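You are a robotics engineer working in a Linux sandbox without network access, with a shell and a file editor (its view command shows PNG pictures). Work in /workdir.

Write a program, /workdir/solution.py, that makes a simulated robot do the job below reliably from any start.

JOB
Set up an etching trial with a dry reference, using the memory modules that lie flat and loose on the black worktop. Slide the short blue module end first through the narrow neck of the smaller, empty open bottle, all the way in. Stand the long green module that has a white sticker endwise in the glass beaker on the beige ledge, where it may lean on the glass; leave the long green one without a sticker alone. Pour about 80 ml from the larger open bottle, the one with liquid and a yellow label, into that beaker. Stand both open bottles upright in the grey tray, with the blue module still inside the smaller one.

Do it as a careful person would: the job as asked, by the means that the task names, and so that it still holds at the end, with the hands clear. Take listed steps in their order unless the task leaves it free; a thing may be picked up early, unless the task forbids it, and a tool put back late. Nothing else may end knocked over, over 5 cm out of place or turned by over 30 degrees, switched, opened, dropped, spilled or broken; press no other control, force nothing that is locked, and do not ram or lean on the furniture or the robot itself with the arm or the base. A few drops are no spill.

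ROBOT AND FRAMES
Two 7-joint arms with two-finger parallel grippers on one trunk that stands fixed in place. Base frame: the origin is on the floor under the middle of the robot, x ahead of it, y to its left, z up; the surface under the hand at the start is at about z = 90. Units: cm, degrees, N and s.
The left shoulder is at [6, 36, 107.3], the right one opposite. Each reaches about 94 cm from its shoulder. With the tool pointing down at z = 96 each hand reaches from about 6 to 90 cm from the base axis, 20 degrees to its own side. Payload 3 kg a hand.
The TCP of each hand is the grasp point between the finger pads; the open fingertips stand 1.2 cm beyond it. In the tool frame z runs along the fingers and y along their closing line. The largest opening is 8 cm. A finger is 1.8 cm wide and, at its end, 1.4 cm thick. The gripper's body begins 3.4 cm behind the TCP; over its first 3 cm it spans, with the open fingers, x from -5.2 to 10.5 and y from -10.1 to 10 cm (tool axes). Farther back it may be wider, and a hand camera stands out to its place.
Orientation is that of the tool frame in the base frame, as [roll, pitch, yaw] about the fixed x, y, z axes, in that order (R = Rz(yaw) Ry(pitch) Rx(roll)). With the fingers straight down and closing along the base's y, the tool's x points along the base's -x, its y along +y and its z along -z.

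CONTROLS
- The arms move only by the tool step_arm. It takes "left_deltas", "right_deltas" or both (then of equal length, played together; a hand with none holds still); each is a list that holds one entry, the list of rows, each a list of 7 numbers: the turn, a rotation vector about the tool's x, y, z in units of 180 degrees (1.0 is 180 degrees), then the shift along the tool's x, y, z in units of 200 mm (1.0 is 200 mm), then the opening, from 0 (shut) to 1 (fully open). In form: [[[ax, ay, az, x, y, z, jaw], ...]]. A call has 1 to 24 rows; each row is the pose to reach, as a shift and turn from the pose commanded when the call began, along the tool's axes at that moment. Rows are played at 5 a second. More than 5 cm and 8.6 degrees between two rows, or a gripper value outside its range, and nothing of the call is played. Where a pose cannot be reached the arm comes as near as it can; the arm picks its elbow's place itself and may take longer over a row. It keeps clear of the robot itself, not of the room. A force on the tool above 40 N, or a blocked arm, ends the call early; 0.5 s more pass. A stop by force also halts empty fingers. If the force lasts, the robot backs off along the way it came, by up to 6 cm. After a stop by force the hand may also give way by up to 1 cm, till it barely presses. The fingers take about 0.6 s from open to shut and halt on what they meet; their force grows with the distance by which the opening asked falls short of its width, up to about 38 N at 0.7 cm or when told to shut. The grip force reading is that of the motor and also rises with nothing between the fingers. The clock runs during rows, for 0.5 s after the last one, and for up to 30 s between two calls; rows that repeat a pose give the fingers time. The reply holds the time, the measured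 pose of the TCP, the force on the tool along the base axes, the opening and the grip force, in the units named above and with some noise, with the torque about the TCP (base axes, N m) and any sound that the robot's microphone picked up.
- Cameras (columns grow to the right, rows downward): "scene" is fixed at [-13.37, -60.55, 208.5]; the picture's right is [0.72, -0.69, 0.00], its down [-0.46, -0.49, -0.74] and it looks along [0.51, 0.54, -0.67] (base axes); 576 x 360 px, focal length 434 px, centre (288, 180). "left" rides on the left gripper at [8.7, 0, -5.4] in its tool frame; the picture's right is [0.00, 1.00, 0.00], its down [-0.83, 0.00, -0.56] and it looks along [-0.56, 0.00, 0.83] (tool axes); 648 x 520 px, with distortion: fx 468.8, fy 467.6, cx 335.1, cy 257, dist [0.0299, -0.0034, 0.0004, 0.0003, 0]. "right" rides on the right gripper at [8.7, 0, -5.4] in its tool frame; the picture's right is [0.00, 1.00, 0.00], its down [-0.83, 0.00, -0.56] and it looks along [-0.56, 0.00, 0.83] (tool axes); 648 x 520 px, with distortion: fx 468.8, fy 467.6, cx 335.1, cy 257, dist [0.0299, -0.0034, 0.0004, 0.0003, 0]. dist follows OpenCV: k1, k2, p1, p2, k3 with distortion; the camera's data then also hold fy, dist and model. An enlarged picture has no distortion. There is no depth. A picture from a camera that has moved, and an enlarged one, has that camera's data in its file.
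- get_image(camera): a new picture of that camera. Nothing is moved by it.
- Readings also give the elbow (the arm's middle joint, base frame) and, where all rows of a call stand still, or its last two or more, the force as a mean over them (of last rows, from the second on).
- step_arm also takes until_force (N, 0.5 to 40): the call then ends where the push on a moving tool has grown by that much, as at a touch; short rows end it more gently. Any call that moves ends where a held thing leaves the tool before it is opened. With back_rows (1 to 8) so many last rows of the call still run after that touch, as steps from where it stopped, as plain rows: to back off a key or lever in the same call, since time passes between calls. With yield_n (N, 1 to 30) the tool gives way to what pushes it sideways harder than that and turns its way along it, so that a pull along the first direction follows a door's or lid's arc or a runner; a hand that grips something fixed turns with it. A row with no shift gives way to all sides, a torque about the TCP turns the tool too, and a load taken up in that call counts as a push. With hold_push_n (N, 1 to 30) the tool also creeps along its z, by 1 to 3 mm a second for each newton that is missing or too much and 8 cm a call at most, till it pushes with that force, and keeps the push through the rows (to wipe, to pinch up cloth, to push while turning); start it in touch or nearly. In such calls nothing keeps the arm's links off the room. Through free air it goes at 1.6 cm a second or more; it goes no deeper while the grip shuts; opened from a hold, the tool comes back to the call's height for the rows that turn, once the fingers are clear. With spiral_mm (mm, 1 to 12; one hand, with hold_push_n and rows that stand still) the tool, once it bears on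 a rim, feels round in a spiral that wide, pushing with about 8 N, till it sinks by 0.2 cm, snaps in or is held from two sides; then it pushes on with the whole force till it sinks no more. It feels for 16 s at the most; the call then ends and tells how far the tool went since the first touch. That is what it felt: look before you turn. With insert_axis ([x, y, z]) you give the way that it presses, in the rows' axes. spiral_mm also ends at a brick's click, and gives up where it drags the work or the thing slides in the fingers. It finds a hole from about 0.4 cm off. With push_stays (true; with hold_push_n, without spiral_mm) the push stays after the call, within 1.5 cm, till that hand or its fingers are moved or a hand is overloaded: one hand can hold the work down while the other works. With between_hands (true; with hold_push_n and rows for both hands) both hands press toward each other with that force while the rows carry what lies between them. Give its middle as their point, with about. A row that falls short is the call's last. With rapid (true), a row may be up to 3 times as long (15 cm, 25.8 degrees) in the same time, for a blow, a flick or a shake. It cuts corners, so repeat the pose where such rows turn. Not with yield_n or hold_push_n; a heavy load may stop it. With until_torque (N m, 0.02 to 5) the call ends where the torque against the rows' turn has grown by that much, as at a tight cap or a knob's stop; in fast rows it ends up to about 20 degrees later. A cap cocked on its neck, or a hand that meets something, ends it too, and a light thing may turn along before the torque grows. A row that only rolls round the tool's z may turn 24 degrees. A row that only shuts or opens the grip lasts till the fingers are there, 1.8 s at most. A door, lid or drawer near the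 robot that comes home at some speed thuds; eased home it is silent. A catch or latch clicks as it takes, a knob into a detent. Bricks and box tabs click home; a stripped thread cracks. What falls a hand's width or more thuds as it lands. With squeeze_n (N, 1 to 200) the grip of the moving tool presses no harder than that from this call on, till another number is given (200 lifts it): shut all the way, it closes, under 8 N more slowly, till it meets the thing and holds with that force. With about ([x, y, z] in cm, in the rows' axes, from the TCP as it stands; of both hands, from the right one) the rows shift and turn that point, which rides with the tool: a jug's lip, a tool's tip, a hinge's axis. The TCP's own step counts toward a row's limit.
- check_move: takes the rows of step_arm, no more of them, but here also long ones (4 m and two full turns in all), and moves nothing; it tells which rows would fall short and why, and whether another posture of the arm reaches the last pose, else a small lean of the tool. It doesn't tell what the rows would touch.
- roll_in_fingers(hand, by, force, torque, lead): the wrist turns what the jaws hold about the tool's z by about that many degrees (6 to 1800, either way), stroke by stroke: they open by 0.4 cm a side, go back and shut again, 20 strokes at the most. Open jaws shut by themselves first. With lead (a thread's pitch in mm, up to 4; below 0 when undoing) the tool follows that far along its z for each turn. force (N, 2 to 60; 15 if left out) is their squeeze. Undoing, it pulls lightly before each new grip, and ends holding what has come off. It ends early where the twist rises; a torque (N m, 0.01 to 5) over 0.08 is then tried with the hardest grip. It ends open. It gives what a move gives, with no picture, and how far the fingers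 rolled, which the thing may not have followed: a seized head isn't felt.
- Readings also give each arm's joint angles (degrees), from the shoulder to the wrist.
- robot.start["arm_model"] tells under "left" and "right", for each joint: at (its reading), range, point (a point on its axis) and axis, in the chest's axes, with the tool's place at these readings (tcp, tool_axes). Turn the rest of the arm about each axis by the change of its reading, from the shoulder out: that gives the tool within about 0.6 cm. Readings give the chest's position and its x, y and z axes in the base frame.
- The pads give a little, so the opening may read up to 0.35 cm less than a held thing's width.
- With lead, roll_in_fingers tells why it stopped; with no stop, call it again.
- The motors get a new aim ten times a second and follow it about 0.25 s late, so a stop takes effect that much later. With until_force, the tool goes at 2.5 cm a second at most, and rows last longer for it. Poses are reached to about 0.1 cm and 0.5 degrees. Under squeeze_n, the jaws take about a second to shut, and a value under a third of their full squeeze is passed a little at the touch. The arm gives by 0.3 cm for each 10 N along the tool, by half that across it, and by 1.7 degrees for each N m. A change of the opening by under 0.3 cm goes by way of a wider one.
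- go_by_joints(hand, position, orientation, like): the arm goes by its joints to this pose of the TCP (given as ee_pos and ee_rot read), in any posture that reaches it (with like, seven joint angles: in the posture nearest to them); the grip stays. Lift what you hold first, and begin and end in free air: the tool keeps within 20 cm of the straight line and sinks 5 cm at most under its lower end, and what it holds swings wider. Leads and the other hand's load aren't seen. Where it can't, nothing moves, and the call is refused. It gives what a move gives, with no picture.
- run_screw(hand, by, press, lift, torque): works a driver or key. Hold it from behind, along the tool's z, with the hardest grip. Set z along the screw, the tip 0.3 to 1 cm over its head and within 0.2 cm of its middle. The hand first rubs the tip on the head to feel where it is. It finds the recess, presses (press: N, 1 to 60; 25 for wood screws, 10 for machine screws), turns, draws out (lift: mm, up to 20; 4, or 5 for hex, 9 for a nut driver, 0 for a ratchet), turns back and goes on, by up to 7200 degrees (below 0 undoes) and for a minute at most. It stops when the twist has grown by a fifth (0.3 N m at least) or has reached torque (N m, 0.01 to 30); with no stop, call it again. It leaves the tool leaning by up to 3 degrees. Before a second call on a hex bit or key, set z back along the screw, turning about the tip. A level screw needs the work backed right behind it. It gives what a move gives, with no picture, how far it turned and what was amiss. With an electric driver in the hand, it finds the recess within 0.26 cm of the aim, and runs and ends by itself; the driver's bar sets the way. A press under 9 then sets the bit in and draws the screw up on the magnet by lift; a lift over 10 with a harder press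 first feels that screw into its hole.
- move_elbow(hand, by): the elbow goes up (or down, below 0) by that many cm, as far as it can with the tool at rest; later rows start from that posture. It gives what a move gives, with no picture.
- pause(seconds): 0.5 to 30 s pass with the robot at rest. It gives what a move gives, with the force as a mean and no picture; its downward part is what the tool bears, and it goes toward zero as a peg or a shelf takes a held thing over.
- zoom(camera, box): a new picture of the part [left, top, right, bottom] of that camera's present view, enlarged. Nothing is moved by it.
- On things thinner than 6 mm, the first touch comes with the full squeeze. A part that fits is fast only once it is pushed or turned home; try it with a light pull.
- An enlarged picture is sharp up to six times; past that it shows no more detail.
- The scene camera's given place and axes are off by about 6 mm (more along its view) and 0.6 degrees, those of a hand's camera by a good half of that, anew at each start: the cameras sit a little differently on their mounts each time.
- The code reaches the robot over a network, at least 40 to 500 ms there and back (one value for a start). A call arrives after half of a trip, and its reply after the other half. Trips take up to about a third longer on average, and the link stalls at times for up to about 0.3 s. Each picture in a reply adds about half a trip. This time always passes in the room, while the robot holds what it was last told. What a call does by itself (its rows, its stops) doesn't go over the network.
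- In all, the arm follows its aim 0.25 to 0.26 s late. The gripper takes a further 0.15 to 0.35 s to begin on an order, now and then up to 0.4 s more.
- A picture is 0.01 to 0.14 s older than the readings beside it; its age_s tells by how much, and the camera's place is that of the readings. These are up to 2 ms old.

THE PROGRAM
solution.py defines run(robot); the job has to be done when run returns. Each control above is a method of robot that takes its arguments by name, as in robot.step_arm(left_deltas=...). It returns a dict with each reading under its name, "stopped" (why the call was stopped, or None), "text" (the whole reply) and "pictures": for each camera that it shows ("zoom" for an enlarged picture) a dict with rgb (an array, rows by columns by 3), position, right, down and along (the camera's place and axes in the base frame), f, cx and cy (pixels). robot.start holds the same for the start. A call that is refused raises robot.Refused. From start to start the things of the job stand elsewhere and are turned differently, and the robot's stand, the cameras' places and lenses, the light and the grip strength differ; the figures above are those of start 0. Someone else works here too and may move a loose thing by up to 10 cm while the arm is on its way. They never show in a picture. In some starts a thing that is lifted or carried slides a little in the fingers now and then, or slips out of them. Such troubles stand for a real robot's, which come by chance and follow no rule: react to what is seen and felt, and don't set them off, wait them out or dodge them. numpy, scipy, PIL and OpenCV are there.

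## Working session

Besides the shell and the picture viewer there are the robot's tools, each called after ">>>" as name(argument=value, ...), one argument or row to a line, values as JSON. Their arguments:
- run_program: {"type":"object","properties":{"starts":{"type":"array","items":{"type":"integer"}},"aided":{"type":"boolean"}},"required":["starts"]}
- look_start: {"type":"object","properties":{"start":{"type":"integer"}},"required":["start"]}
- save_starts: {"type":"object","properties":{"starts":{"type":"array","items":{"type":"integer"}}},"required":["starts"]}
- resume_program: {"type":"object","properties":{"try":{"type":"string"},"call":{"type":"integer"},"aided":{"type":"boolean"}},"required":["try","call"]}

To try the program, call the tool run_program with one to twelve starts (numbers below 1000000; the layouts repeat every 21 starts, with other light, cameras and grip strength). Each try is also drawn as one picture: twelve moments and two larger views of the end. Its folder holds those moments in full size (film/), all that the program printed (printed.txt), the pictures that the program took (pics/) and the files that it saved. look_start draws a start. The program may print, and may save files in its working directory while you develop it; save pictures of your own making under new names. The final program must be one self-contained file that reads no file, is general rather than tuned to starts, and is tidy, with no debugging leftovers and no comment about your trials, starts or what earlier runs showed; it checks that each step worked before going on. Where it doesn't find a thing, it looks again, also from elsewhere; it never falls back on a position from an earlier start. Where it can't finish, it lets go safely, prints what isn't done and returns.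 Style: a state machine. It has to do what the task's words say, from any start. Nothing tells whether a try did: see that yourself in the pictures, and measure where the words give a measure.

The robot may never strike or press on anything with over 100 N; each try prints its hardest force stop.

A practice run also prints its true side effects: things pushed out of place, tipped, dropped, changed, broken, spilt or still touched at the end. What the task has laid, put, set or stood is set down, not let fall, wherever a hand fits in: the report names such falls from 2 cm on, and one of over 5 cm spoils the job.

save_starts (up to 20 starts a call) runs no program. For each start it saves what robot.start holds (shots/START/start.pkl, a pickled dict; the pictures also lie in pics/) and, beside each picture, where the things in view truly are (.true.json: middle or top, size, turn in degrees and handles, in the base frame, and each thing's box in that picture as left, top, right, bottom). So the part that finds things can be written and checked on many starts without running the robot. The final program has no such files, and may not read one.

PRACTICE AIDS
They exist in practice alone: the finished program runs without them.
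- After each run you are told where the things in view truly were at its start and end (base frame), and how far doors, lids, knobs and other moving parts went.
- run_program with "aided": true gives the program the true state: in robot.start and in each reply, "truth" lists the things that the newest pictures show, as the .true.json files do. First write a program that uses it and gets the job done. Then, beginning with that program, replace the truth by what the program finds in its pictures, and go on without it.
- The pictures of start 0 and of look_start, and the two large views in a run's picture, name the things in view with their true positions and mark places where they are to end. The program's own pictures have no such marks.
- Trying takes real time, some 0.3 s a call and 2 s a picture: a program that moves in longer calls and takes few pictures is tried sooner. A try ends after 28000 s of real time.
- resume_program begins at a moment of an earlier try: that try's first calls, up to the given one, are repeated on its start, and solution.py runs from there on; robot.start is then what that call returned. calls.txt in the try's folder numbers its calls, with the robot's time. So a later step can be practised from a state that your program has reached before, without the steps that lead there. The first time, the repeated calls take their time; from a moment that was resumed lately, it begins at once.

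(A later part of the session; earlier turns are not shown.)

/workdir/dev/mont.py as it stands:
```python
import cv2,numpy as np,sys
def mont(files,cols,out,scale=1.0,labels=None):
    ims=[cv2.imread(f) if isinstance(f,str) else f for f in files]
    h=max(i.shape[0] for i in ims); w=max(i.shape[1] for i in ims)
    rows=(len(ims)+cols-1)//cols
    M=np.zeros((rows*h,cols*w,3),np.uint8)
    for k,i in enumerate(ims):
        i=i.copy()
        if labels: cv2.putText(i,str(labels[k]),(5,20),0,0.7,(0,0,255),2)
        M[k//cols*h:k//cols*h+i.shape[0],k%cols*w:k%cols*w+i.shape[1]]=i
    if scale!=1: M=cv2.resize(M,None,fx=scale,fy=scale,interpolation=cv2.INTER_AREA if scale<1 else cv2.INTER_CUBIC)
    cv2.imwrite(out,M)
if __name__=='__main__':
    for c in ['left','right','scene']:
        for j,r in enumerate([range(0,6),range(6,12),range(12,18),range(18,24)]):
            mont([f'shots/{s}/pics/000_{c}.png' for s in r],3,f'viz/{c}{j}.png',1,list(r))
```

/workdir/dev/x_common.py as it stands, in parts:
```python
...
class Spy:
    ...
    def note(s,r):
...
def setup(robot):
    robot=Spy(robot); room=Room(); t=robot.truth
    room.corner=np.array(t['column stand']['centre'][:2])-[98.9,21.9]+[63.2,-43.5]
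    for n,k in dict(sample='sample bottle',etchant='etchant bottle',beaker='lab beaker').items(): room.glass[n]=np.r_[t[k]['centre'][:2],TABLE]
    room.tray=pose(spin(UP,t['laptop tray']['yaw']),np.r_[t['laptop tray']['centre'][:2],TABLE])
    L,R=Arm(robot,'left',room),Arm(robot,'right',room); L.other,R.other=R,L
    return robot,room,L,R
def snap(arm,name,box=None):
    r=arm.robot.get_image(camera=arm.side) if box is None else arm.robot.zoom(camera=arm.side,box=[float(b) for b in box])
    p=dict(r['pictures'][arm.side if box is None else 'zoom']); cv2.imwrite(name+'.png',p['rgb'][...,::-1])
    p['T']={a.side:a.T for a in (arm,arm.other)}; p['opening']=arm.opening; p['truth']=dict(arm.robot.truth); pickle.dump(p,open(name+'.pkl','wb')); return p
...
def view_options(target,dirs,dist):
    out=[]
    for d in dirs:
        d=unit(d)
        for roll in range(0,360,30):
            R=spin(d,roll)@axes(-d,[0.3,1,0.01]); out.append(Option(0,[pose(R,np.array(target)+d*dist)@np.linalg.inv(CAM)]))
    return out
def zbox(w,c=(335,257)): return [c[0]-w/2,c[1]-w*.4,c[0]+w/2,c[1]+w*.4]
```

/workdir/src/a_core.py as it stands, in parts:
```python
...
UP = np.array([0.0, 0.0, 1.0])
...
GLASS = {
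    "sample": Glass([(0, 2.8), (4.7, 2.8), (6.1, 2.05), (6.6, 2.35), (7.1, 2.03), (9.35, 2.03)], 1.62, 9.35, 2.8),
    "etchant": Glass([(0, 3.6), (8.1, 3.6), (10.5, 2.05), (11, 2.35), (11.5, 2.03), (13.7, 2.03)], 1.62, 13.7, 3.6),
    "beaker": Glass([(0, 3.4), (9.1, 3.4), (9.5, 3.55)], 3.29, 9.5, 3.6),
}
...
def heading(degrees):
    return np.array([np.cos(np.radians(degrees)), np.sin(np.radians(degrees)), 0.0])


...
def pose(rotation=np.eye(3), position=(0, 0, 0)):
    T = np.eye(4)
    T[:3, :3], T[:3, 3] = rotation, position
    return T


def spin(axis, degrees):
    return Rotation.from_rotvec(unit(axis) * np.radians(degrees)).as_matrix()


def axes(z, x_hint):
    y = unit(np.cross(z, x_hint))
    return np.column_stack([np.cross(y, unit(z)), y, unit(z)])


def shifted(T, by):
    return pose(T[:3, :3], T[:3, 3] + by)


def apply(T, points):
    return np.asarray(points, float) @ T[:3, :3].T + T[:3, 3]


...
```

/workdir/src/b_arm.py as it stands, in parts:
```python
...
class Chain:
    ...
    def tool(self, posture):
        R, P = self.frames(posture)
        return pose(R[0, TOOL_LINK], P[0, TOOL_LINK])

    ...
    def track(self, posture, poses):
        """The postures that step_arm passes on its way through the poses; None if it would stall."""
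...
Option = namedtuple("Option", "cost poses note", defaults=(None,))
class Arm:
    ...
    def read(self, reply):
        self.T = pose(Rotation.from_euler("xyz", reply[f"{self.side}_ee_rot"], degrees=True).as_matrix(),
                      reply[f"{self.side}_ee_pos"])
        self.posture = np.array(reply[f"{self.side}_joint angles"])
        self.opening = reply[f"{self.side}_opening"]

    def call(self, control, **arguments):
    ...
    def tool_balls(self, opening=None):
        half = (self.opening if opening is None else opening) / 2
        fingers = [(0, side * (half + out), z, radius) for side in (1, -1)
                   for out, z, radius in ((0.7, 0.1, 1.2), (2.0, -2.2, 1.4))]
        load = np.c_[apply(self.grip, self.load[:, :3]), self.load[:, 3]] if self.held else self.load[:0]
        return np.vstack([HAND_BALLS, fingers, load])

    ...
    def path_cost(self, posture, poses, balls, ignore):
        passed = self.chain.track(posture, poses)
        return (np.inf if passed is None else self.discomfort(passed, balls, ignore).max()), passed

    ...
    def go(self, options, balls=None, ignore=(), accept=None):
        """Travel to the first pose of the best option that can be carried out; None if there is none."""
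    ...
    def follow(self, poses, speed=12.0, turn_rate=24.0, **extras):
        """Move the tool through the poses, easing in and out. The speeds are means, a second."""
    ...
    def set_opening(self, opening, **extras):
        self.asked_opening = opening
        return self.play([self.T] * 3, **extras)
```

View /workdir/viz/a.png

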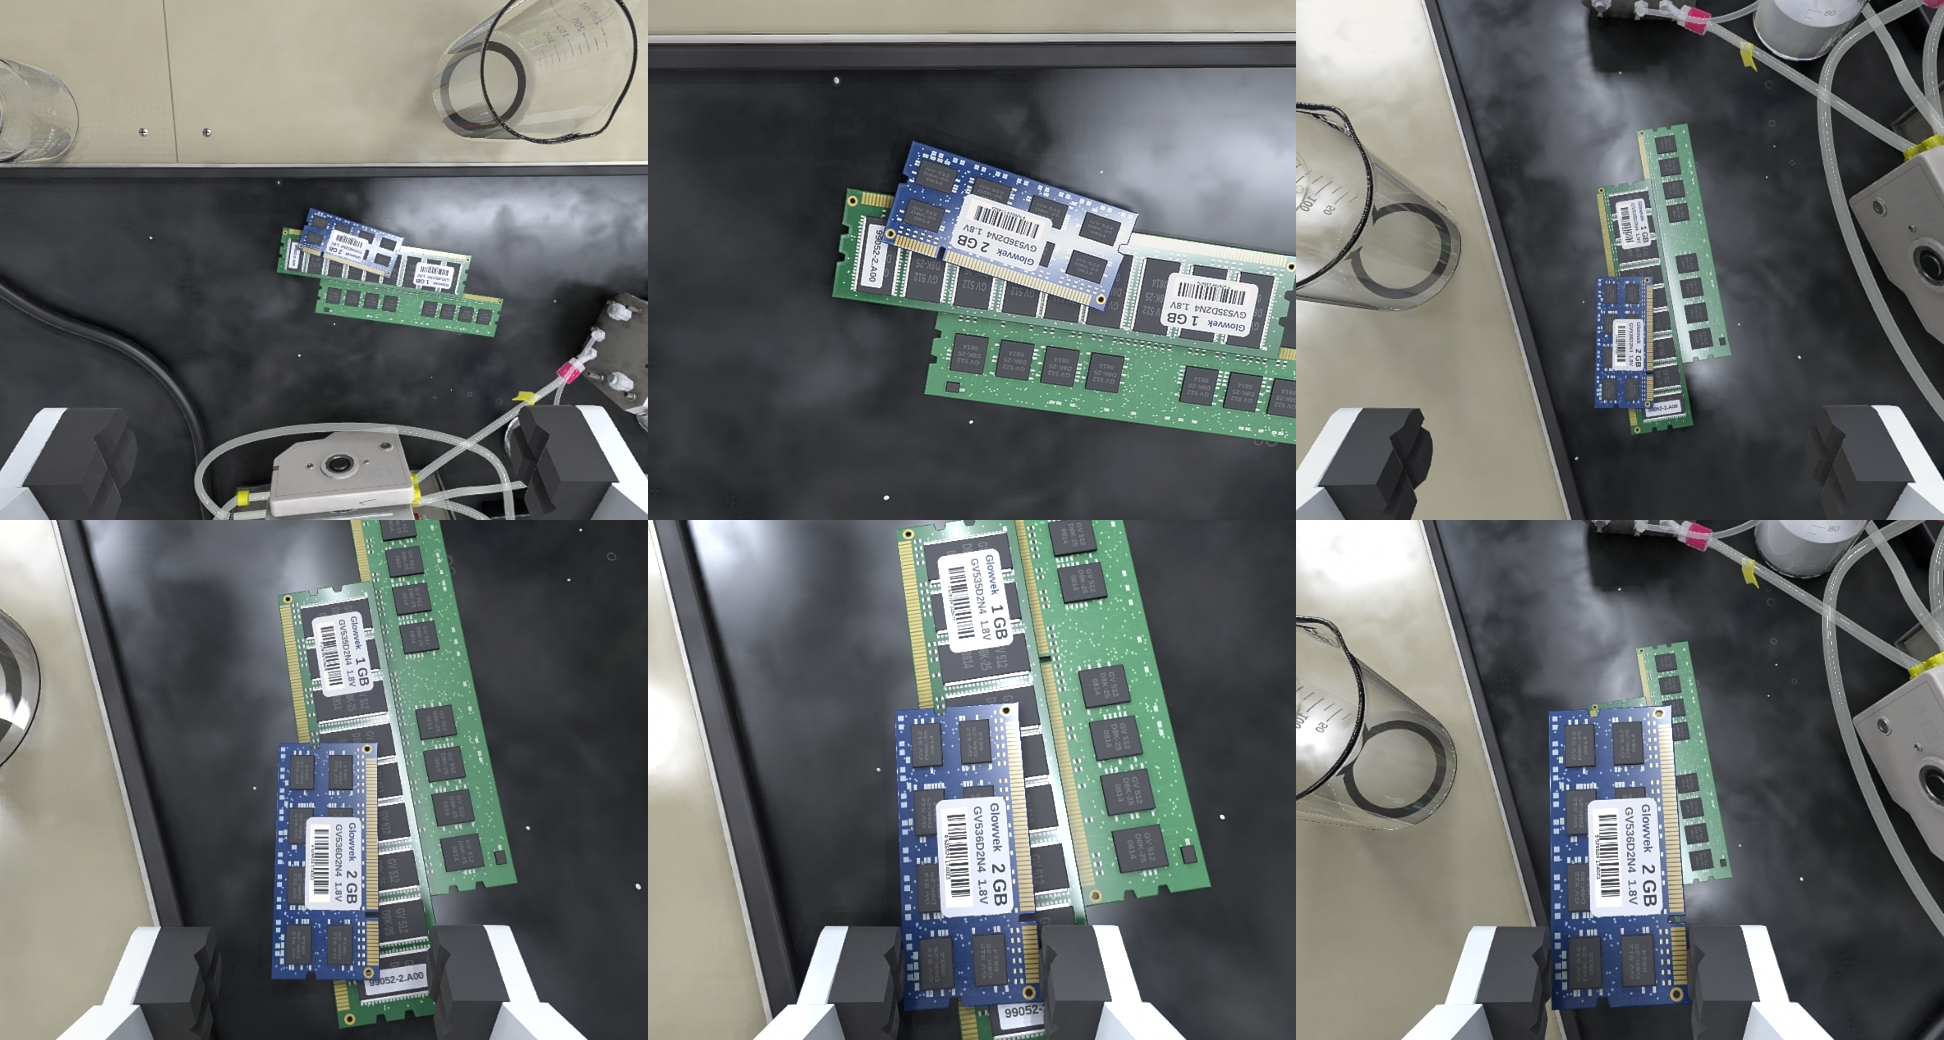

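View /workdir/viz/b.png

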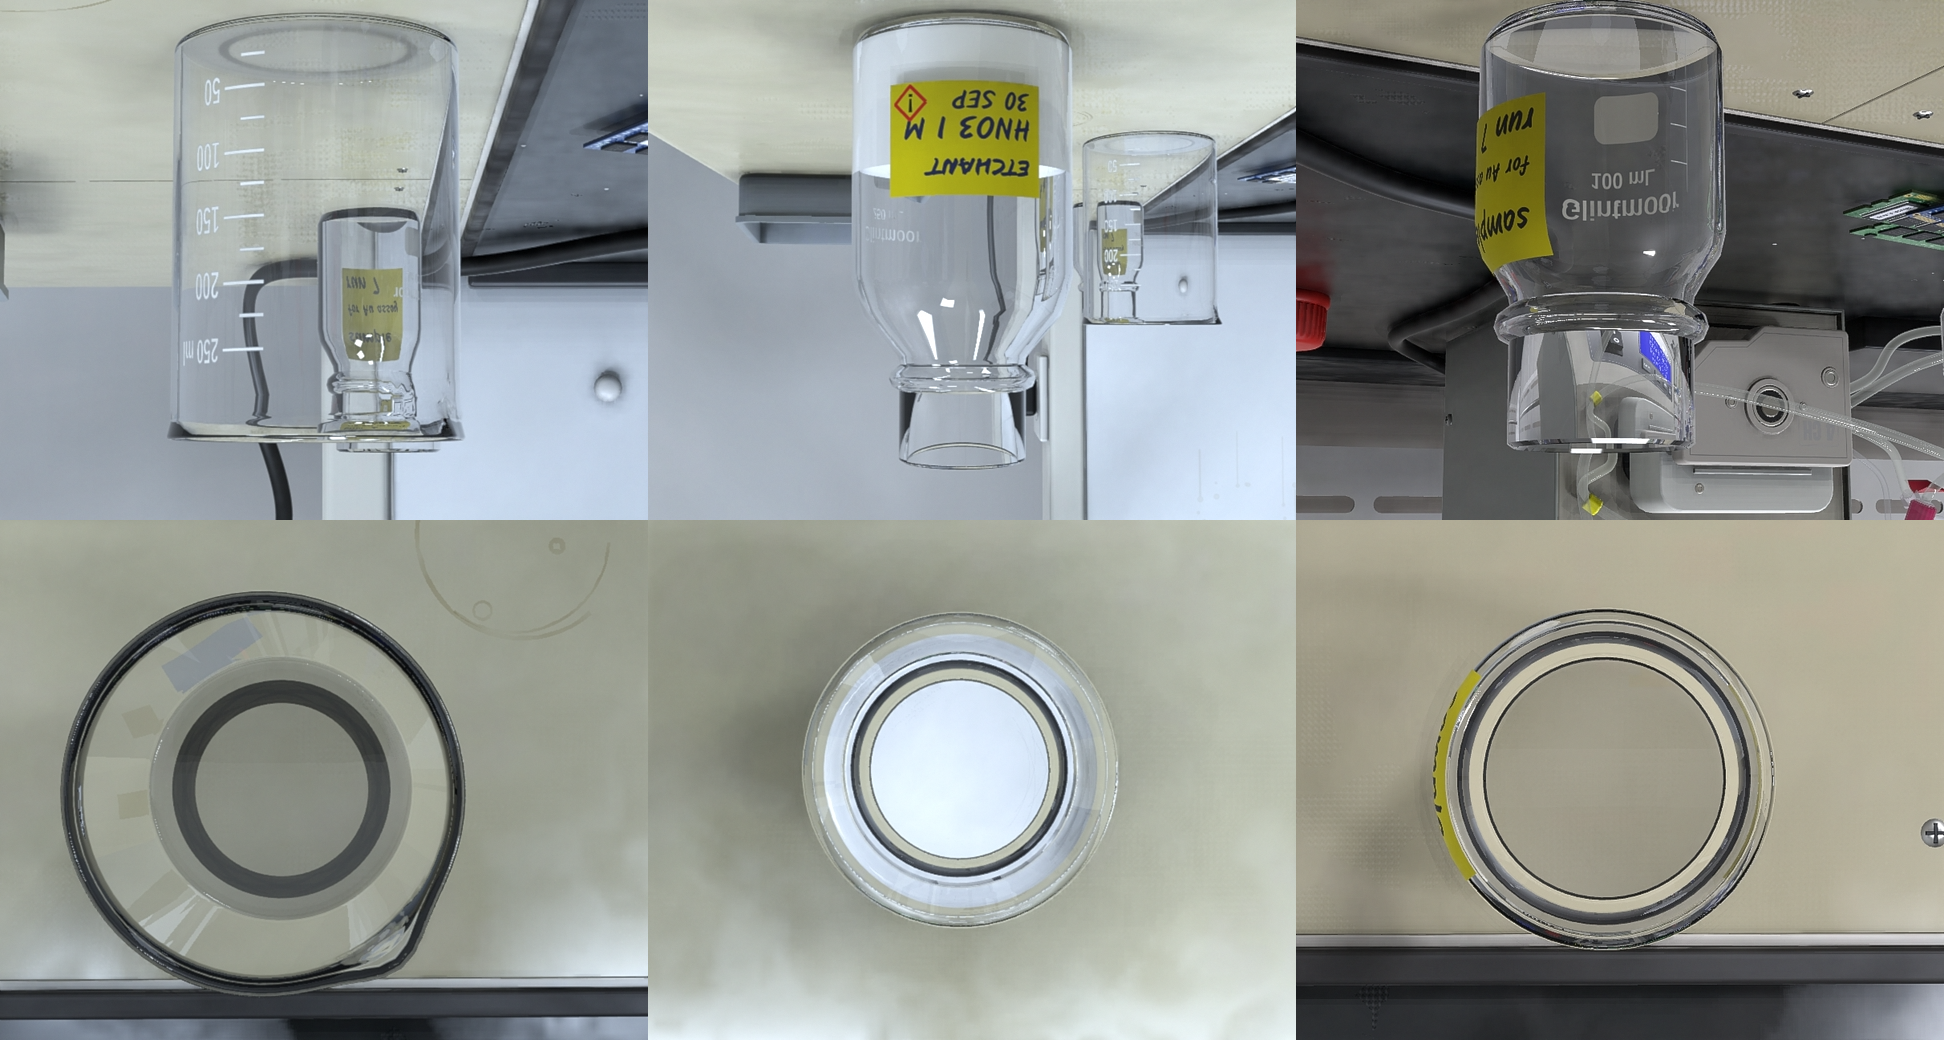

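```bash
cd /workdir; cat > dev/x3.py <<'EOF'

def side_grasp(foot,yaw,pitch,height=7.0,back=0.7):
    h=heading(yaw); c,s=np.cos(np.radians(pitch)),np.sin(np.radians(pitch))
    return pose(axes(h*c-UP*s,UP),foot+UP*height-h*back)
def bottle_balls(name):
    g=GLASS[name]; zs,rs=np.array(g.outline).T
    return np.array([(0,0,z,np.interp(z,zs,rs)+.1) for z in np.linspace(g.radius,g.height-1.5,5)])
def pour_pose(beaker,way,twist,tilt):
    """bottle pose; way = heading of pour; twist = turn about own axis"""
    h=heading(way); Rb=spin(np.cross(UP,h),tilt)@spin(UP,way)
    lip_local=np.array([2.03,0,13.7])
    z=np.interp(tilt,[0,30,50,70,80],[15.0,14.5,14.0,12.5,12.0]); back=np.interp(tilt,[0,30,50,70],[9,5,2.5,1.2])
    lip=beaker+UP*z-h*back
    return pose(Rb@spin(UP,twist),lip-Rb@lip_local)
def run(robot):
    robot,room,L,R=setup(robot)
    foot=room.glass['etchant']; bk=room.glass['beaker']
    opts=[Option(abs(p-20)/10,[shifted(side_grasp(foot,y,p),UP*10-heading(y)*3),shifted(side_grasp(foot,y,p),UP*7),side_grasp(foot,y,p)],(y,p)) for y in range(-180,180,15) for p in (20,)]
    o=L.go(opts,ignore=['etchant']); print(o.note)
    snap(L,'hover')
    L.follow(o.poses[1:2]); L.follow(o.poses[1:2]); snap(L,'hover2'); L.follow(o.poses[2:],speed=5); snap(L,'at')
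    print(robot.truth['etchant bottle'])
    L.set_opening(0); snap(L,'grip')
    print(robot.truth['etchant bottle'])
    L.held='etchant'; L.grip=np.linalg.inv(L.T)@pose(spin(UP,o.note[0]),foot); L.load=bottle_balls('etchant'); del room.glass['etchant']
    L.call('pause',seconds=5)
    L.follow([shifted(L.T,UP*2)],speed=3); L.call('pause',seconds=10)
    gi=np.linalg.inv(L.grip)
    opts=[Option(abs(t)/200,[pour_pose(bk,w,t,a)@gi for a in (0,30,50,70,80,90,100)],(w,t)) for w in range(-180,180,20) for t in (-90,-60,-30,0,30,60,90)]
    o=L.go(opts); print(o.note); w,t=o.note
    v=R.go(view_options(bk+UP*2.5,[heading(a)*np.cos(.3)+UP*np.sin(.3) for a in (w+90,w-90,w+120,w-120,w+150,w-150,w+180)],30))
    snap(R,'side0'); snap(L,'top0')
    L.follow([pour_pose(bk,w,t,a)@gi for a in (30,50,70)])
    for a in (70,74,77,79,81,83,85,87,89,91):
        L.follow([pour_pose(bk,w,t,a)@gi],turn_rate=4); r=L.call('pause',seconds=2)
        print(a,r['text'][:1500] if a==85 else '')
        snap(R,f'side{a}',zbox(260))
        if a in (77,85,91): snap(L,f'top{a}')
        print(a,robot.truth['etchant bottle'],robot.truth['lab beaker'])
    L.follow([pour_pose(bk,w,t,a)@gi for a in (80,70,50,30,0)]); L.call('pause',seconds=10)
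    snap(R,'sideend',zbox(260)); snap(R,'sideendwide')
EOF
cat src/a_core.py src/b_arm.py dev/x_common.py dev/x3.py > solution.py; cat > dev/fake.py <<'EOF'
"""Kinematic stand-in for the robot, for checking plans offline."""
import pickle, json, numpy as np
from scipy.spatial.transform import Rotation
class Fake:
    class Refused(Exception): pass
    def __init__(s,ns,start):
        s.ns=ns; s.start=pickle.load(open(f'/workdir/shots/{start}/start.pkl','rb'))
        s.things=[]
        for c in ('scene','left','right'):
            t=json.load(open(f'/workdir/shots/{start}/pics/000_{c}.true.json')); s.things+=t['things'] if isinstance(t,dict) else t
        s.start['truth']=s.things
        s.chain={h:ns['Chain'](s.start,h) for h in('left','right')}; s.q={h:np.array(s.start[h+'_joint angles']) for h in s.chain}; s.open={h:8. for h in s.chain}; s.t=0
    def reply(s):
        r=dict(stopped=None,text='',clock=round(s.t,1),truth=s.things)
        for h in s.chain:
            T=s.chain[h].tool(s.q[h]); r.update({h+'_ee_pos':T[:3,3].round(2).tolist(),h+'_ee_rot':Rotation.from_matrix(T[:3,:3]).as_euler('xyz',degrees=True).tolist(),h+'_joint angles':s.q[h].tolist(),h+'_opening':s.open[h],h+'_contact_force':[0,0,0],h+'_mean force':[0,0,0],h+'_grasp_force':0})
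        return r
    def go_by_joints(s,hand,like,**k): s.q[hand]=np.array(like); s.t+=2; return s.reply()
    def pause(s,seconds): s.t+=seconds; return s.reply()
    def step_arm(s,**k):
        for h in s.chain:
            if h+'_deltas' in k:
                rows=k[h+'_deltas'][0]; assert 1<=len(rows)<=24; T=s.chain[h].tool(s.q[h]); P=[T@s.ns['pose'](Rotation.from_rotvec(np.array(r[:3])*np.pi).as_matrix(),np.array(r[3:6])*20) for r in rows]
                for A,B in zip([T]+P,P):
                    d,a=s.ns['gap'](A,B); assert d<=5 and a<=8.6,(d,a)
                q=s.chain[h].track(s.q[h],P); assert q is not None,'stall'; s.q[h]=q[-1]; s.open[h]=rows[-1][6]*8; s.t+=len(rows)/5+.5
        return s.reply()
EOF
cat > dev/t1.py <<'EOF'
import sys,time; sys.path.insert(0,'/workdir/dev')
from fake import Fake
ns={}; exec(open('/workdir/solution.py').read(),ns); ns['snap']=lambda *a:None
t=time.time(); ns['run'](Fake(ns,int(sys.argv[1]))); print(time.time()-t)
EOF
python dev/t1.py 0 | cut -c1-170 | grep -v "^[0-9]* {" | head -50
```

```text
1 go_by_joints left {} t 2  [67.65, 30.24, 124.96] F [0, 0, 0] [0, 0, 0] open 8.0 0 q [7, 3, -10, 96, 34, 73, 32] 
2 go_by_joints left {} t 4  [51.32, 24.92, 107.0] F [0, 0, 0] [0, 0, 0] open 8.0 0 q [-14, 17, 10, 106, 40, 113, 38] 
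(-135, 20)
3 step_arm left {} t 5.1  [49.19, 22.79, 104.0] F [0, 0, 0] [0, 0, 0] open 8.0 0 q [-12, 16, 10, 113, 41, 108, 35] 
4 step_arm left {} t 6.0  [49.2, 22.8, 104.0] F [0, 0, 0] [0, 0, 0] open 8.0 0 q [-12, 16, 10, 113, 41, 108, 35] 
5 step_arm left {} t 8.3  [49.19, 22.79, 97.0] F [0, 0, 0] [0, 0, 0] open 8.0 0 q [-11, 23, 10, 114, 39, 101, 31] 
{'name': 'etchant bottle', 'centre': [48.7, 22.3, 96.8], 'size': [7.2, 7.2, 13.7], 'yaw': 178.0, 'tilt': 0, 'foot_top_z': [90.0, 103.7]}
6 step_arm left {} t 9.4  [49.19, 22.79, 97.0] F [0, 0, 0] [0, 0, 0] open 0.0 0 q [-11, 23, 10, 114, 39, 101, 31] 
{'name': 'etchant bottle', 'centre': [48.7, 22.3, 96.8], 'size': [7.2, 7.2, 13.7], 'yaw': 178.0, 'tilt': 0, 'foot_top_z': [90.0, 103.7]}
7 pause right {'seconds': 5} t 14.4  [45.54, -29.21, 129.61] F [0, 0, 0] [0, 0, 0] open 8.0 0 q [4, -26, 4, 112, 2, 94, 8] 
8 step_arm left {} t 15.9  [49.19, 22.79, 99.0] F [0, 0, 0] [0, 0, 0] open 0.0 0 q [-12, 21, 10, 114, 39, 103, 32] 
9 pause right {'seconds': 10} t 25.9  [45.54, -29.21, 129.61] F [0, 0, 0] [0, 0, 0] open 8.0 0 q [4, -26, 4, 112, 2, 94, 8] 
10 go_by_joints left {} t 27.9  [41.91, 36.33, 117.59] F [0, 0, 0] [0, 0, 0] open 0.0 0 q [22, -1, -4, 112, -30, 129, 22] 
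11 go_by_joints left {} t 29.9  [36.31, 1.15, 127.48] F [0, 0, 0] [0, 0, 0] open 0.0 0 q [62, -5, 14, 114, -68, 114, 36] 
12 go_by_joints left {} t 31.9  [52.64, -7.15, 98.3] F [0, 0, 0] [0, 0, 0] open 0.0 0 q [57, 42, 4, 82, -58, 103, -47] 
(60, 0)
13 step_arm left {} t 35.6  [54.28, -4.3, 102.77] F [0, 0, 0] [0, 0, 0] open 0.0 0 q [25, 17, 17, 104, -5, 60, -77] 
14 step_arm left {} t 36.5  [54.29, -4.3, 102.76] F [0, 0, 0] [0, 0, 0] open 0.0 0 q [25, 17, 17, 104, -5, 60, -77] 
15 pause right {'seconds': 2} t 38.5  [45.54, -29.21, 129.61] F [0, 0, 0] [0, 0, 0] open 8.0 0 q [4, -26, 4, 112, 2, 94, 8] 
70 
16 step_arm left {} t 40.2  [54.31, -4.27, 103.08] F [0, 0, 0] [0, 0, 0] open 0.0 0 q [23, 16, 17, 104, -1, 60, -80] 
17 pause right {'seconds': 2} t 42.2  [45.54, -29.21, 129.61] F [0, 0, 0] [0, 0, 0] open 8.0 0 q [4, -26, 4, 112, 2, 94, 8] 
74 
18 step_arm left {} t 43.7  [54.33, -4.22, 103.29] F [0, 0, 0] [0, 0, 0] open 0.0 0 q [22, 16, 18, 105, 2, 59, -82] 
19 pause right {'seconds': 2} t 45.7  [45.54, -29.21, 129.61] F [0, 0, 0] [0, 0, 0] open 8.0 0 q [4, -26, 4, 112, 2, 94, 8] 
77 
20 step_arm left {} t 47.0  [54.35, -4.18, 103.45] F [0, 0, 0] [0, 0, 0] open 0.0 0 q [21, 16, 18, 105, 5, 59, -84] 
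21 pause right {'seconds': 2} t 49.0  [45.54, -29.21, 129.61] F [0, 0, 0] [0, 0, 0] open 8.0 0 q [4, -26, 4, 112, 2, 94, 8] 
79 
22 step_arm left {} t 50.3  [54.38, -4.14, 103.64] F [0, 0, 0] [0, 0, 0] open 0.0 0 q [20, 16, 19, 105, 7, 59, -86] 
23 pause right {'seconds': 2} t 52.3  [45.54, -29.21, 129.61] F [0, 0, 0] [0, 0, 0] open 8.0 0 q [4, -26, 4, 112, 2, 94, 8] 
81 
24 step_arm left {} t 53.6  [54.4, -4.09, 103.88] F [0, 0, 0] [0, 0, 0] open 0.0 0 q [19, 15, 19, 105, 9, 59, -87] 
25 pause right {'seconds': 2} t 55.6  [45.54, -29.21, 129.61] F [0, 0, 0] [0, 0, 0] open 8.0 0 q [4, -26, 4, 112, 2, 94, 8] 
83 
26 step_arm left {} t 56.9  [54.45, -4.02, 104.13] F [0, 0, 0] [0, 0, 0] open 0.0 0 q [18, 15, 19, 105, 12, 59, -89] 
27 pause right {'seconds': 2} t 58.9  [45.54, -29.21, 129.61] F [0, 0, 0] [0, 0, 0] open 8.0 0 q [4, -26, 4, 112, 2, 94, 8] 
85 
28 step_arm left {} t 60.2  [54.48, -3.96, 104.37] F [0, 0, 0] [0, 0, 0] open 0.0 0 q [17, 15, 20, 105, 14, 60, -91] 
29 pause right {'seconds': 2} t 62.2  [45.54, -29.21, 129.61] F [0, 0, 0] [0, 0, 0] open 8.0 0 q [4, -26, 4, 112, 2, 94, 8] 
87 
30 step_arm left {} t 63.5  [54.53, -3.88, 104.61] F [0, 0, 0] [0, 0, 0] open 0.0 0 q [16, 15, 20, 105, 16, 60, -92] 
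31 pause right {'seconds': 2} t 65.5  [45.54, -29.21, 129.61] F [0, 0, 0] [0, 0, 0] open 8.0 0 q [4, -26, 4, 112, 2, 94, 8] 
89 
32 step_arm left {} t 66.8  [54.57, -3.8, 104.84] F [0, 0, 0] [0, 0, 0] open 0.0 0 q [16, 15, 20, 105, 18, 60, -94] 
33 pause right {'seconds': 2} t 68.8  [45.54, -29.21, 129.61] F [0, 0, 0] [0, 0, 0] open 8.0 0 q [4, -26, 4, 112, 2, 94, 8] 
91 
34 step_arm left {} t 73.5  [52.64, -7.15, 98.3] F [0, 0, 0] [0, 0, 0] open 0.0 0 q [56, 42, 5, 82, -59, 103, -47] 
35 pause right {'seconds': 10} t 83.5  [45.54, -29.21, 129.61] F [0, 0, 0] [0, 0, 0] open 8.0 0 q [4, -26, 4, 112, 2, 94, 8] 
15.49833607673645
```

```bash
cd /workdir; python - <<'EOF'
s=open('dev/x3.py').read()
s=s.replace("""    opts=[Option(abs(p-20)/10,[shifted(side_grasp(foot,y,p),UP*10-heading(y)*3),shifted(side_grasp(foot,y,p),UP*7),side_grasp(foot,y,p)],(y,p)) for y in range(-180,180,15) for p in (20,)]
    o=L.go(opts,ignore=['etchant']); print(o.note)
""","""    opts=[Option(abs(p-20)/10,[shifted(side_grasp(foot,y,p),UP*10-heading(y)*3),shifted(side_grasp(foot,y,p),UP*7),side_grasp(foot,y,p)],(y,p)) for y in range(-120,0,15) for p in (20,)]
    chosen={}
    def accept(o,last):
        y=o.note[0]; gi=np.linalg.inv(pose(spin(UP,y),foot))@o.poses[-1]
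        balls=np.vstack([L.tool_balls(7.2),np.c_[apply(np.linalg.inv(gi),bottle_balls('etchant')[:,:3]),bottle_balls('etchant')[:,3]]])
        c,ps=L.path_cost(last,[shifted(o.poses[-1],UP*2)],L.tool_balls(7.2),['etchant'])
        for w in (y,y+20,y-20):
            c,_=L.path_cost(ps[-1],[pour_pose(bk,w,0,a)@gi for a in (0,30,50,70,80,90,100)],balls,['etchant','beaker'])
            print(y,w,c)
            if c<3: chosen['w']=w; return True
    o=L.go(opts,ignore=['etchant'],accept=accept); print(o.note)
""")
s=s.replace("""    opts=[Option(abs(t)/200,[pour_pose(bk,w,t,a)@gi for a in (0,30,50,70,80,90,100)],(w,t)) for w in range(-180,180,20) for t in (-90,-60,-30,0,30,60,90)]
    o=L.go(opts); print(o.note); w,t=o.note
""","""    w,t=chosen['w'],0; L.follow([pour_pose(bk,w,t,0)@gi],speed=6)
""")
s=s.replace("[15.0,14.5,14.0,12.5,12.0]","[15.7,15.0,14.0,12.5,12.0]").replace("[9,5,2.5,1.2]","[7.5,4.5,2.5,1.2]")
open('dev/x3.py','w').write(s)
EOF
cat src/a_core.py src/b_arm.py dev/x_common.py dev/x3.py > solution.py; python dev/t1.py 0 | cut -c1-170 | grep -v "^[0-9]* {" | head -30
```

```text
-120 -120 inf
-120 -100 inf
-120 -140 inf
-105 -105 inf
-105 -85 inf
-105 -125 inf
-90 -90 inf
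-90 -70 inf
-90 -110 inf
-105 -105 inf
-105 -85 inf
-105 -125 inf
-120 -120 inf
-120 -100 inf
-120 -140 inf
-120 -120 inf
-120 -100 inf
-120 -140 inf
-105 -105 inf
-105 -85 inf
-105 -125 inf
-75 -75 inf
-75 -55 inf
-75 -95 1.7894270541586508
1 go_by_joints left {} t 2  [47.74, 25.87, 107.0] F [0, 0, 0] [0, 0, 0] open 8.0 0 q [40, -28, -45, 153, 67, 55, 54] 
(-75, 20)
2 step_arm left {} t 3.1  [48.52, 22.98, 104.0] F [0, 0, 0] [0, 0, 0] open 8.0 0 q [45, -21, -47, 153, 76, 54, 47] 
3 step_arm left {} t 4.0  [48.52, 22.98, 104.0] F [0, 0, 0] [0, 0, 0] open 8.0 0 q [45, -21, -47, 153, 76, 54, 47] 
4 step_arm left {} t 6.3  [48.52, 22.97, 97.0] F [0, 0, 0] [0, 0, 0] open 8.0 0 q [50, -6, -53, 152, 87, 63, 34] 
{'name': 'etchant bottle', 'centre': [48.7, 22.3, 96.8], 'size': [7.2, 7.2, 13.7], 'yaw': 178.0, 'tilt': 0, 'foot_top_z': [90.0, 103.7]}
```

```bash
cd /workdir; python dev/t1.py 0 2>&1 | cut -c1-170 | tail -12; python - <<'EOF'
import pickle
s=pickle.load(open('/workdir/shots/0/start.pkl','rb')); print(s['arm_model']['left']['range'], s['arm_model']['right']['range'], s['arm_model']['left']['point'])
EOF
```

```text
87 {'name': 'etchant bottle', 'centre': [48.7, 22.3, 96.8], 'size': [7.2, 7.2, 13.7], 'yaw': 178.0, 'tilt': 0, 'foot_top_z': [90.0, 103.7]} {'name': 'lab beaker', 'centre
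29 step_arm left {} t 63.0  [59.2, 10.92, 104.6] F [0, 0, 0] [0, 0, 0] open 0.0 0 q [90, 29, -69, 105, 9, 70, 104] 
30 pause right {'seconds': 2} t 65.0  [39.77, 8.08, 100.83] F [0, 0, 0] [0, 0, 0] open 8.0 0 q [47, 18, 24, 113, -59, 86, 64] 
89 
89 {'name': 'etchant bottle', 'centre': [48.7, 22.3, 96.8], 'size': [7.2, 7.2, 13.7], 'yaw': 178.0, 'tilt': 0, 'foot_top_z': [90.0, 103.7]} {'name': 'lab beaker', 'centre
31 step_arm left {} t 66.3  [59.18, 10.82, 104.84] F [0, 0, 0] [0, 0, 0] open 0.0 0 q [90, 30, -69, 104, 8, 71, 104] 
32 pause right {'seconds': 2} t 68.3  [39.77, 8.08, 100.83] F [0, 0, 0] [0, 0, 0] open 8.0 0 q [47, 18, 24, 113, -59, 86, 64] 
91 
91 {'name': 'etchant bottle', 'centre': [48.7, 22.3, 96.8], 'size': [7.2, 7.2, 13.7], 'yaw': 178.0, 'tilt': 0, 'foot_top_z': [90.0, 103.7]} {'name': 'lab beaker', 'centre
33 step_arm left {} t 73.0  [59.39, 13.18, 99.0] F [0, 0, 0] [0, 0, 0] open 0.0 0 q [48, 24, -46, 120, 87, 88, 42] 
34 pause right {'seconds': 10} t 83.0  [39.77, 8.08, 100.83] F [0, 0, 0] [0, 0, 0] open 8.0 0 q [47, 18, 24, 113, -59, 86, 64] 
3.1077849864959717
[[-164.0, 164.0], [-99.0, 99.0], [-164.0, 164.0], [6.0, 174.0], [-164.0, 164.0], [-33.0, 179.0], [-209.0, 119.0]] [[-164.0, 164.0], [-99.0, 99.0], [-164.0, 164.0], [6.0, 174.0], [-164.0, 164.0], [-33.0, 179.0], [-209.0, 119.0]] [[6.0, 36.0, 0.0], [6.0, 36.0, 0.0], [2.45, 37.28, 31.37], [9.81, 33.69, 32.35], [44.64, 16.65, 38.65], [44.64, 16.65, 38.65], [52.55, 12.81, 27.95]]
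```

>>> run_program(
  starts=[0],
  aided=true,
)

```text
start 0: the program ran to its end; ended at 99 s after 55 calls; force stops 0; side effects: etchant bottle is still touched; picture: runs/009_start0/film.png
truly, at the start (base frame, cm): laptop memory module middle [68.6, -5.7, 90.5], turned 72.0 degrees; sample bottle top [60.2, -25.4, 90.4], turned -2.0 degrees; column stand middle [98.9, 21.9, 118.0], turned -90.0 degrees; memory module middle [70.1, -4.0, 90.2], turned -99.0 degrees; beaker top [58.4, 2.9, 90.4], turned -142.0 degrees; etchant bottle middle [48.7, 22.3, 96.8], turned 178.0 degrees; lab beaker middle [58.5, 3.0, 94.7], turned -142.0 degrees; laptop tray middle [39.4, -18.2, 91.6], turned 82.0 degrees; sample bottle middle [60.2, -25.4, 94.7], turned -2.0 degrees; pump plug middle [55.7, -47.7, 107.0], turned -90.0 degrees; thick silicone tubing middle [82.7, 7.4, 108.7]; luer collar middle [81.8, 6.0, 105.6], turned -84.0 degrees; luer socket middle [81.3, 5.8, 104.8], turned -84.0 degrees; bluish PTFE tubing middle [82.9, 16.7, 105.7]; white vent plug middle [80.8, 19.8, 103.4], turned -90.0 degrees; luer socket middle [84.5, 14.4, 107.0], turned -145.0 degrees
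truly, at the end (base frame, cm): laptop memory module middle [68.6, -5.7, 90.5], turned 72.0 degrees; sample bottle top [60.2, -25.4, 90.4], turned -2.0 degrees; column stand middle [98.9, 21.9, 118.0], turned -90.0 degrees; memory module middle [70.1, -4.0, 90.2], turned -99.0 degrees; beaker top [58.4, 2.9, 90.4], turned -142.0 degrees; etchant bottle middle [59.4, 12.4, 98.8], turned 161.0 degrees; lab beaker middle [58.5, 3.0, 94.7], turned -142.0 degrees; laptop tray middle [39.4, -18.2, 91.6], turned 82.0 degrees; sample bottle middle [60.2, -25.4, 94.7], turned -2.0 degrees; flow cell middle [76.8, 12.2, 94.3], turned -112.0 degrees; memory module middle [73.8, 24.1, 93.3], turned -116.0 degrees; thin PTFE tubing middle [78.2, 7.3, 97.2]; memory module middle [74.9, 23.7, 92.0], turned -116.0 degrees; memory module middle [73.5, 26.0, 91.9], turned -116.0 degrees; memory module middle [72.9, 27.2, 91.9], turned -116.0 degrees; slotted board rack middle [74.4, 25.3, 91.5], turned -116.0 degrees
': 'etchant bottle', 'centre': [59.2, 11.2, 103.2], 'size': [7.2, 7.2, 13.7], 'yaw': 174.0, 'tilt': 85, 'foot_top_z': [98.4, 108.1]} {'name': 'lab beaker', 'centre': [58.5, 3.0, 94.7], 'size': [7.5, 7.1, 9.5], 'yaw': -142.0, 'tilt': 0, 'foot_top_z': [90.0, 99.5]}
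42 step_arm left {} t 72.1  [59.17, 10.96, 104.47] F [-0.1, -1.1, -3.2]  open 7.01 36.0 q [89, 27, -67, 106, 9, 69, 104] 
43 pause right {'seconds': 2} t 74.7  [39.73, 8.08, 100.82] F [0.0, -0.7, 0.4] [-0.02, 0.07, 0.0] open 7.99 0.1 q [45, 18, 26, 113, -59, 86, 64] 
87 
44 zoom {'camera': 'right', 'box': [205.0, 153.0, 465.0, 361.0]}
87 {'name': 'etchant bottle', 'centre': [59.2, 11.0, 103.5], 'size': [7.2, 7.2, 13.7], 'yaw': 174.0, 'tilt': 88, 'foot_top_z': [98.9, 108.1]} {'name': 'lab beaker', 'centre': [58.5, 3.0, 94.7], 'size': [7.5, 7.1, 9.5], 'yaw': -142.0, 'tilt': 0, 'foot_top_z': [90.0, 99.5]}
45 step_arm left {} t 76.2  [59.19, 10.91, 104.79] F [-0.3, -0.1, -3.2]  open 7.01 36.0 q [89, 28, -68, 105, 8, 70, 105] 
46 pause right {'seconds': 2} t 78.7  [39.72, 8.08, 100.82] F [-0.2, 0.0, 0.3] [-0.04, -0.01, -0.03] open 7.99 0.0 q [45, 18, 26, 113, -59, 86, 64] 
89 
47 zoom {'camera': 'right', 'box': [205.0, 153.0, 465.0, 361.0]}
89 {'name': 'etchant bottle', 'centre': [59.2, 11.0, 103.8], 'size': [7.2, 7.2, 13.7], 'yaw': 175.0, 'tilt': 89, 'foot_top_z': [99.4, 108.2]} {'name': 'lab beaker', 'centre': [58.5, 3.0, 94.7], 'size': [7.5, 7.1, 9.5], 'yaw': -142.0, 'tilt': 0, 'foot_top_z': [90.0, 99.5]}
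48 step_arm left {} t 80.2  [59.21, 10.88, 104.92] F [0.1, 0.6, -1.9]  open 7.01 35.3 q [89, 29, -68, 104, 6, 72, 105] 
49 pause right {'seconds': 2} t 82.8  [39.72, 8.08, 100.82] F [-0.6, -0.5, -0.1] [-0.06, 0.05, -0.04] open 7.99 0.0 q [45, 18, 26, 113, -59, 86, 64] 
91 
50 zoom {'camera': 'right', 'box': [205.0, 153.0, 465.0, 361.0]}
51 get_image {'camera': 'left'}
91 {'name': 'etchant bottle', 'centre': [59.2, 11.0, 104.0], 'size': [7.2, 7.2, 13.7], 'yaw': 175.0, 'tilt': 92, 'foot_top_z': [99.5, 108.5]} {'name': 'lab beaker', 'centre': [58.5, 3.0, 94.7], 'size': [7.5, 7.1, 9.5], 'yaw': -142.0, 'tilt': 0, 'foot_top_z': [90.0, 99.5]}
52 step_arm left {} t 87.9  [59.48, 13.36, 98.88] F [-0.2, -0.3, -1.8]  open 7.01 35.5 q [47, 24, -45, 120, 87, 88, 43] 
53 pause right {'seconds': 10} t 98.5  [39.72, 8.08, 100.82] F [-0.5, -0.1, -0.5] [0.01, -0.06, 0.04] open 7.99 0.0 q [45, 18, 26, 113, -59, 86, 64] 
54 zoom {'camera': 'right', 'box': [205.0, 153.0, 465.0, 361.0]}
55 get_image {'camera': 'right'}
```

```bash
cd /workdir; R=runs/009_start0; cut -c1-220 $R/printed.txt | head -75; python -c "
import sys; sys.path.insert(0,'dev')
from mont import mont
R='$R/'
n=['hover','hover2','grip','side0','top77','top85','side79','side83','side85','side87','side91','sideend']
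mont([R+x+'.png' for x in n],4,'viz/a.png',.75,n)"
```

```text
-120 -120 inf
-120 -100 inf
-120 -140 inf
-105 -105 inf
-105 -85 inf
-105 -125 inf
-90 -90 inf
-90 -70 inf
-90 -110 inf
-105 -105 inf
-105 -85 inf
-105 -125 inf
-120 -120 inf
-120 -100 inf
-120 -140 inf
-120 -120 inf
-120 -100 inf
-120 -140 inf
-105 -105 inf
-105 -85 inf
-105 -125 inf
-75 -75 inf
-75 -55 inf
-75 -95 1.7894270541586508
1 go_by_joints left {} t 3.9  [47.76, 25.85, 107.03] F [-0.2, 0.6, 1.1]  open 7.99 0.1 q [40, -28, -45, 153, 68, 55, 54] 
(-75, 20)
2 get_image {'camera': 'left'}
3 step_arm left {} t 5.3  [48.46, 23.04, 103.88] F [0.7, 0.3, 0.3]  open 7.99 0.0 q [45, -21, -46, 153, 77, 54, 47] 
4 step_arm left {} t 6.2  [48.52, 22.96, 104.12] F [0.1, -0.8, -0.3]  open 7.99 0.0 q [45, -21, -46, 153, 76, 54, 47] 
5 get_image {'camera': 'left'}
6 step_arm left {} t 8.8  [48.49, 23.11, 96.96] F [0.1, 0.3, 0.0]  open 7.99 0.0 q [48, -6, -51, 152, 86, 63, 34] 
7 get_image {'camera': 'left'}
{'name': 'etchant bottle', 'centre': [48.7, 22.3, 96.8], 'size': [7.2, 7.2, 13.7], 'yaw': 178.0, 'tilt': 0, 'foot_top_z': [90.0, 103.7]}
8 step_arm left {} t 10.5  [48.5, 23.11, 96.97] F [-0.2, 0.2, -0.4] [0.12, 0.17, 0.06] open 7.1 38.1 q [48, -6, -51, 152, 86, 63, 34] 
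9 get_image {'camera': 'left'}
{'name': 'etchant bottle', 'centre': [48.7, 22.3, 96.8], 'size': [7.2, 7.2, 13.7], 'yaw': 179.0, 'tilt': 0, 'foot_top_z': [90.0, 103.7]}
10 pause right {'seconds': 5} t 16.2  [45.54, -29.23, 129.53] F [0.5, -1.0, -0.4] [-0.09, 0.03, 0.07] open 7.99 0.0 q [4, -26, 4, 112, 2, 94, 8] 
11 step_arm left {} t 17.7  [48.52, 23.06, 98.97] F [0.6, -0.2, -4.0]  open 7.01 36.4 q [47, -11, -50, 152, 83, 60, 38] 
12 pause right {'seconds': 10} t 28.3  [45.54, -29.22, 129.52] F [0.0, -0.2, -0.6] [-0.06, 0.05, -0.02] open 7.99 0.0 q [4, -26, 4, 112, 2, 94, 8] 
13 step_arm left {} t 31.7  [59.48, 13.26, 98.84] F [-0.1, -0.3, -3.4]  open 7.01 36.0 q [48, 24, -46, 120, 87, 88, 42] 
14 go_by_joints right {} t 35.5  [38.4, -22.12, 114.73] F [-0.8, 0.3, 0.1]  open 7.99 0.1 q [36, -3, 21, 139, -65, 125, 89] 
15 go_by_joints right {} t 37.2  [39.73, 8.1, 100.82] F [-0.5, -0.4, 0.0]  open 7.99 0.0 q [46, 18, 25, 113, -60, 86, 64] 
16 get_image {'camera': 'right'}
17 get_image {'camera': 'left'}
18 step_arm left {} t 41.3  [59.27, 11.42, 102.99] F [0.3, 0.0, -2.7]  open 7.01 36.2 q [84, 20, -64, 112, 20, 61, 96] 
19 step_arm left {} t 42.3  [59.26, 11.55, 102.89] F [0.4, 0.5, -3.8]  open 7.01 35.2 q [85, 19, -65, 113, 20, 60, 96] 
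20 pause right {'seconds': 2} t 44.9  [39.72, 8.08, 100.82] F [0.6, -0.7, -0.1] [-0.1, -0.06, -0.02] open 7.99 0.0 q [45, 18, 26, 113, -59, 86, 64] 
70 
21 zoom {'camera': 'right', 'box': [205.0, 153.0, 465.0, 361.0]}
70 {'name': 'etchant bottle', 'centre': [59.2, 11.3, 101.9], 'size': [7.2, 7.2, 13.7], 'yaw': 170.0, 'tilt': 71, 'foot_top_z': [95.6, 108.3]} {'name': 'lab beaker', 'centre': [58.5, 3.0, 94.7], 'size': [7.5, 7.1, 9.5], '
22 step_arm left {} t 47.0  [59.24, 11.41, 103.19] F [-0.6, -0.6, -3.0]  open 7.01 36.3 q [86, 21, -66, 111, 17, 62, 98] 
23 pause right {'seconds': 2} t 49.6  [39.73, 8.08, 100.82] F [-0.4, -0.9, 0.0] [0.07, -0.03, 0.04] open 7.99 0.0 q [45, 18, 26, 113, -59, 86, 64] 
74 
24 zoom {'camera': 'right', 'box': [205.0, 153.0, 465.0, 361.0]}
74 {'name': 'etchant bottle', 'centre': [59.2, 11.3, 102.3], 'size': [7.2, 7.2, 13.7], 'yaw': 171.0, 'tilt': 75, 'foot_top_z': [96.3, 108.3]} {'name': 'lab beaker', 'centre': [58.5, 3.0, 94.7], 'size': [7.5, 7.1, 9.5], '
25 step_arm left {} t 51.3  [59.22, 11.34, 103.49] F [0.3, -0.3, -3.1]  open 7.01 36.0 q [87, 22, -66, 110, 15, 63, 100] 
26 pause right {'seconds': 2} t 53.9  [39.73, 8.08, 100.82] F [0.0, -0.6, -0.1] [-0.03, -0.16, -0.02] open 7.99 0.2 q [45, 18, 26, 113, -59, 86, 64] 
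77 
27 zoom {'camera': 'right', 'box': [205.0, 153.0, 465.0, 361.0]}
28 get_image {'camera': 'left'}
77 {'name': 'etchant bottle', 'centre': [59.2, 11.3, 102.5], 'size': [7.2, 7.2, 13.7], 'yaw': 172.0, 'tilt': 77, 'foot_top_z': [96.8, 108.3]} {'name': 'lab beaker', 'centre': [58.5, 3.0, 94.7], 'size': [7.5, 7.1, 9.5], '
29 step_arm left {} t 55.5  [59.29, 11.33, 103.58] F [-0.2, 0.0, -3.3]  open 7.01 35.8 q [87, 23, -66, 110, 14, 64, 101] 
30 pause right {'seconds': 2} t 58.1  [39.72, 8.08, 100.82] F [-0.1, -0.4, 0.2] [-0.05, 0.07, -0.04] open 7.99 0.0 q [45, 18, 26, 113, -59, 86, 64] 
79 
31 zoom {'camera': 'right', 'box': [205.0, 153.0, 465.0, 361.0]}
79 {'name': 'etchant bottle', 'centre': [59.3, 11.3, 102.6], 'size': [7.2, 7.2, 13.7], 'yaw': 173.0, 'tilt': 80, 'foot_top_z': [97.2, 108.1]} {'name': 'lab beaker', 'centre': [58.5, 3.0, 94.7], 'size': [7.5, 7.1, 9.5], '
32 step_arm left {} t 59.6  [59.24, 11.28, 103.76] F [-0.1, 0.2, -3.3]  open 7.01 35.7 q [88, 24, -67, 109, 12, 66, 102] 
33 pause right {'seconds': 2} t 62.2  [39.72, 8.08, 100.82] F [0.3, 0.2, -0.5] [-0.05, 0.06, 0.02] open 7.99 0.0 q [45, 18, 26, 113, -59, 86, 64] 
81 
34 zoom {'camera': 'right', 'box': [205.0, 153.0, 465.0, 361.0]}
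81 {'name': 'etchant bottle', 'centre': [59.3, 11.3, 102.8], 'size': [7.2, 7.2, 13.7], 'yaw': 173.0, 'tilt': 82, 'foot_top_z': [97.5, 108.1]} {'name': 'lab beaker', 'centre': [58.5, 3.0, 94.7], 'size': [7.5, 7.1, 9.5], '
35 step_arm left {} t 63.7  [59.28, 11.23, 104.14] F [0.2, -0.2, -3.5]  open 7.01 36.4 q [88, 25, -67, 108, 11, 66, 102] 
36 pause right {'seconds': 2} t 66.2  [39.72, 8.09, 100.82] F [0.0, -0.6, -0.3] [-0.1, -0.2, 0.0] open 7.99 0.1 q [45, 18, 26, 113, -59, 86, 64] 
83 
37 zoom {'camera': 'right', 'box': [205.0, 153.0, 465.0, 361.0]}
```

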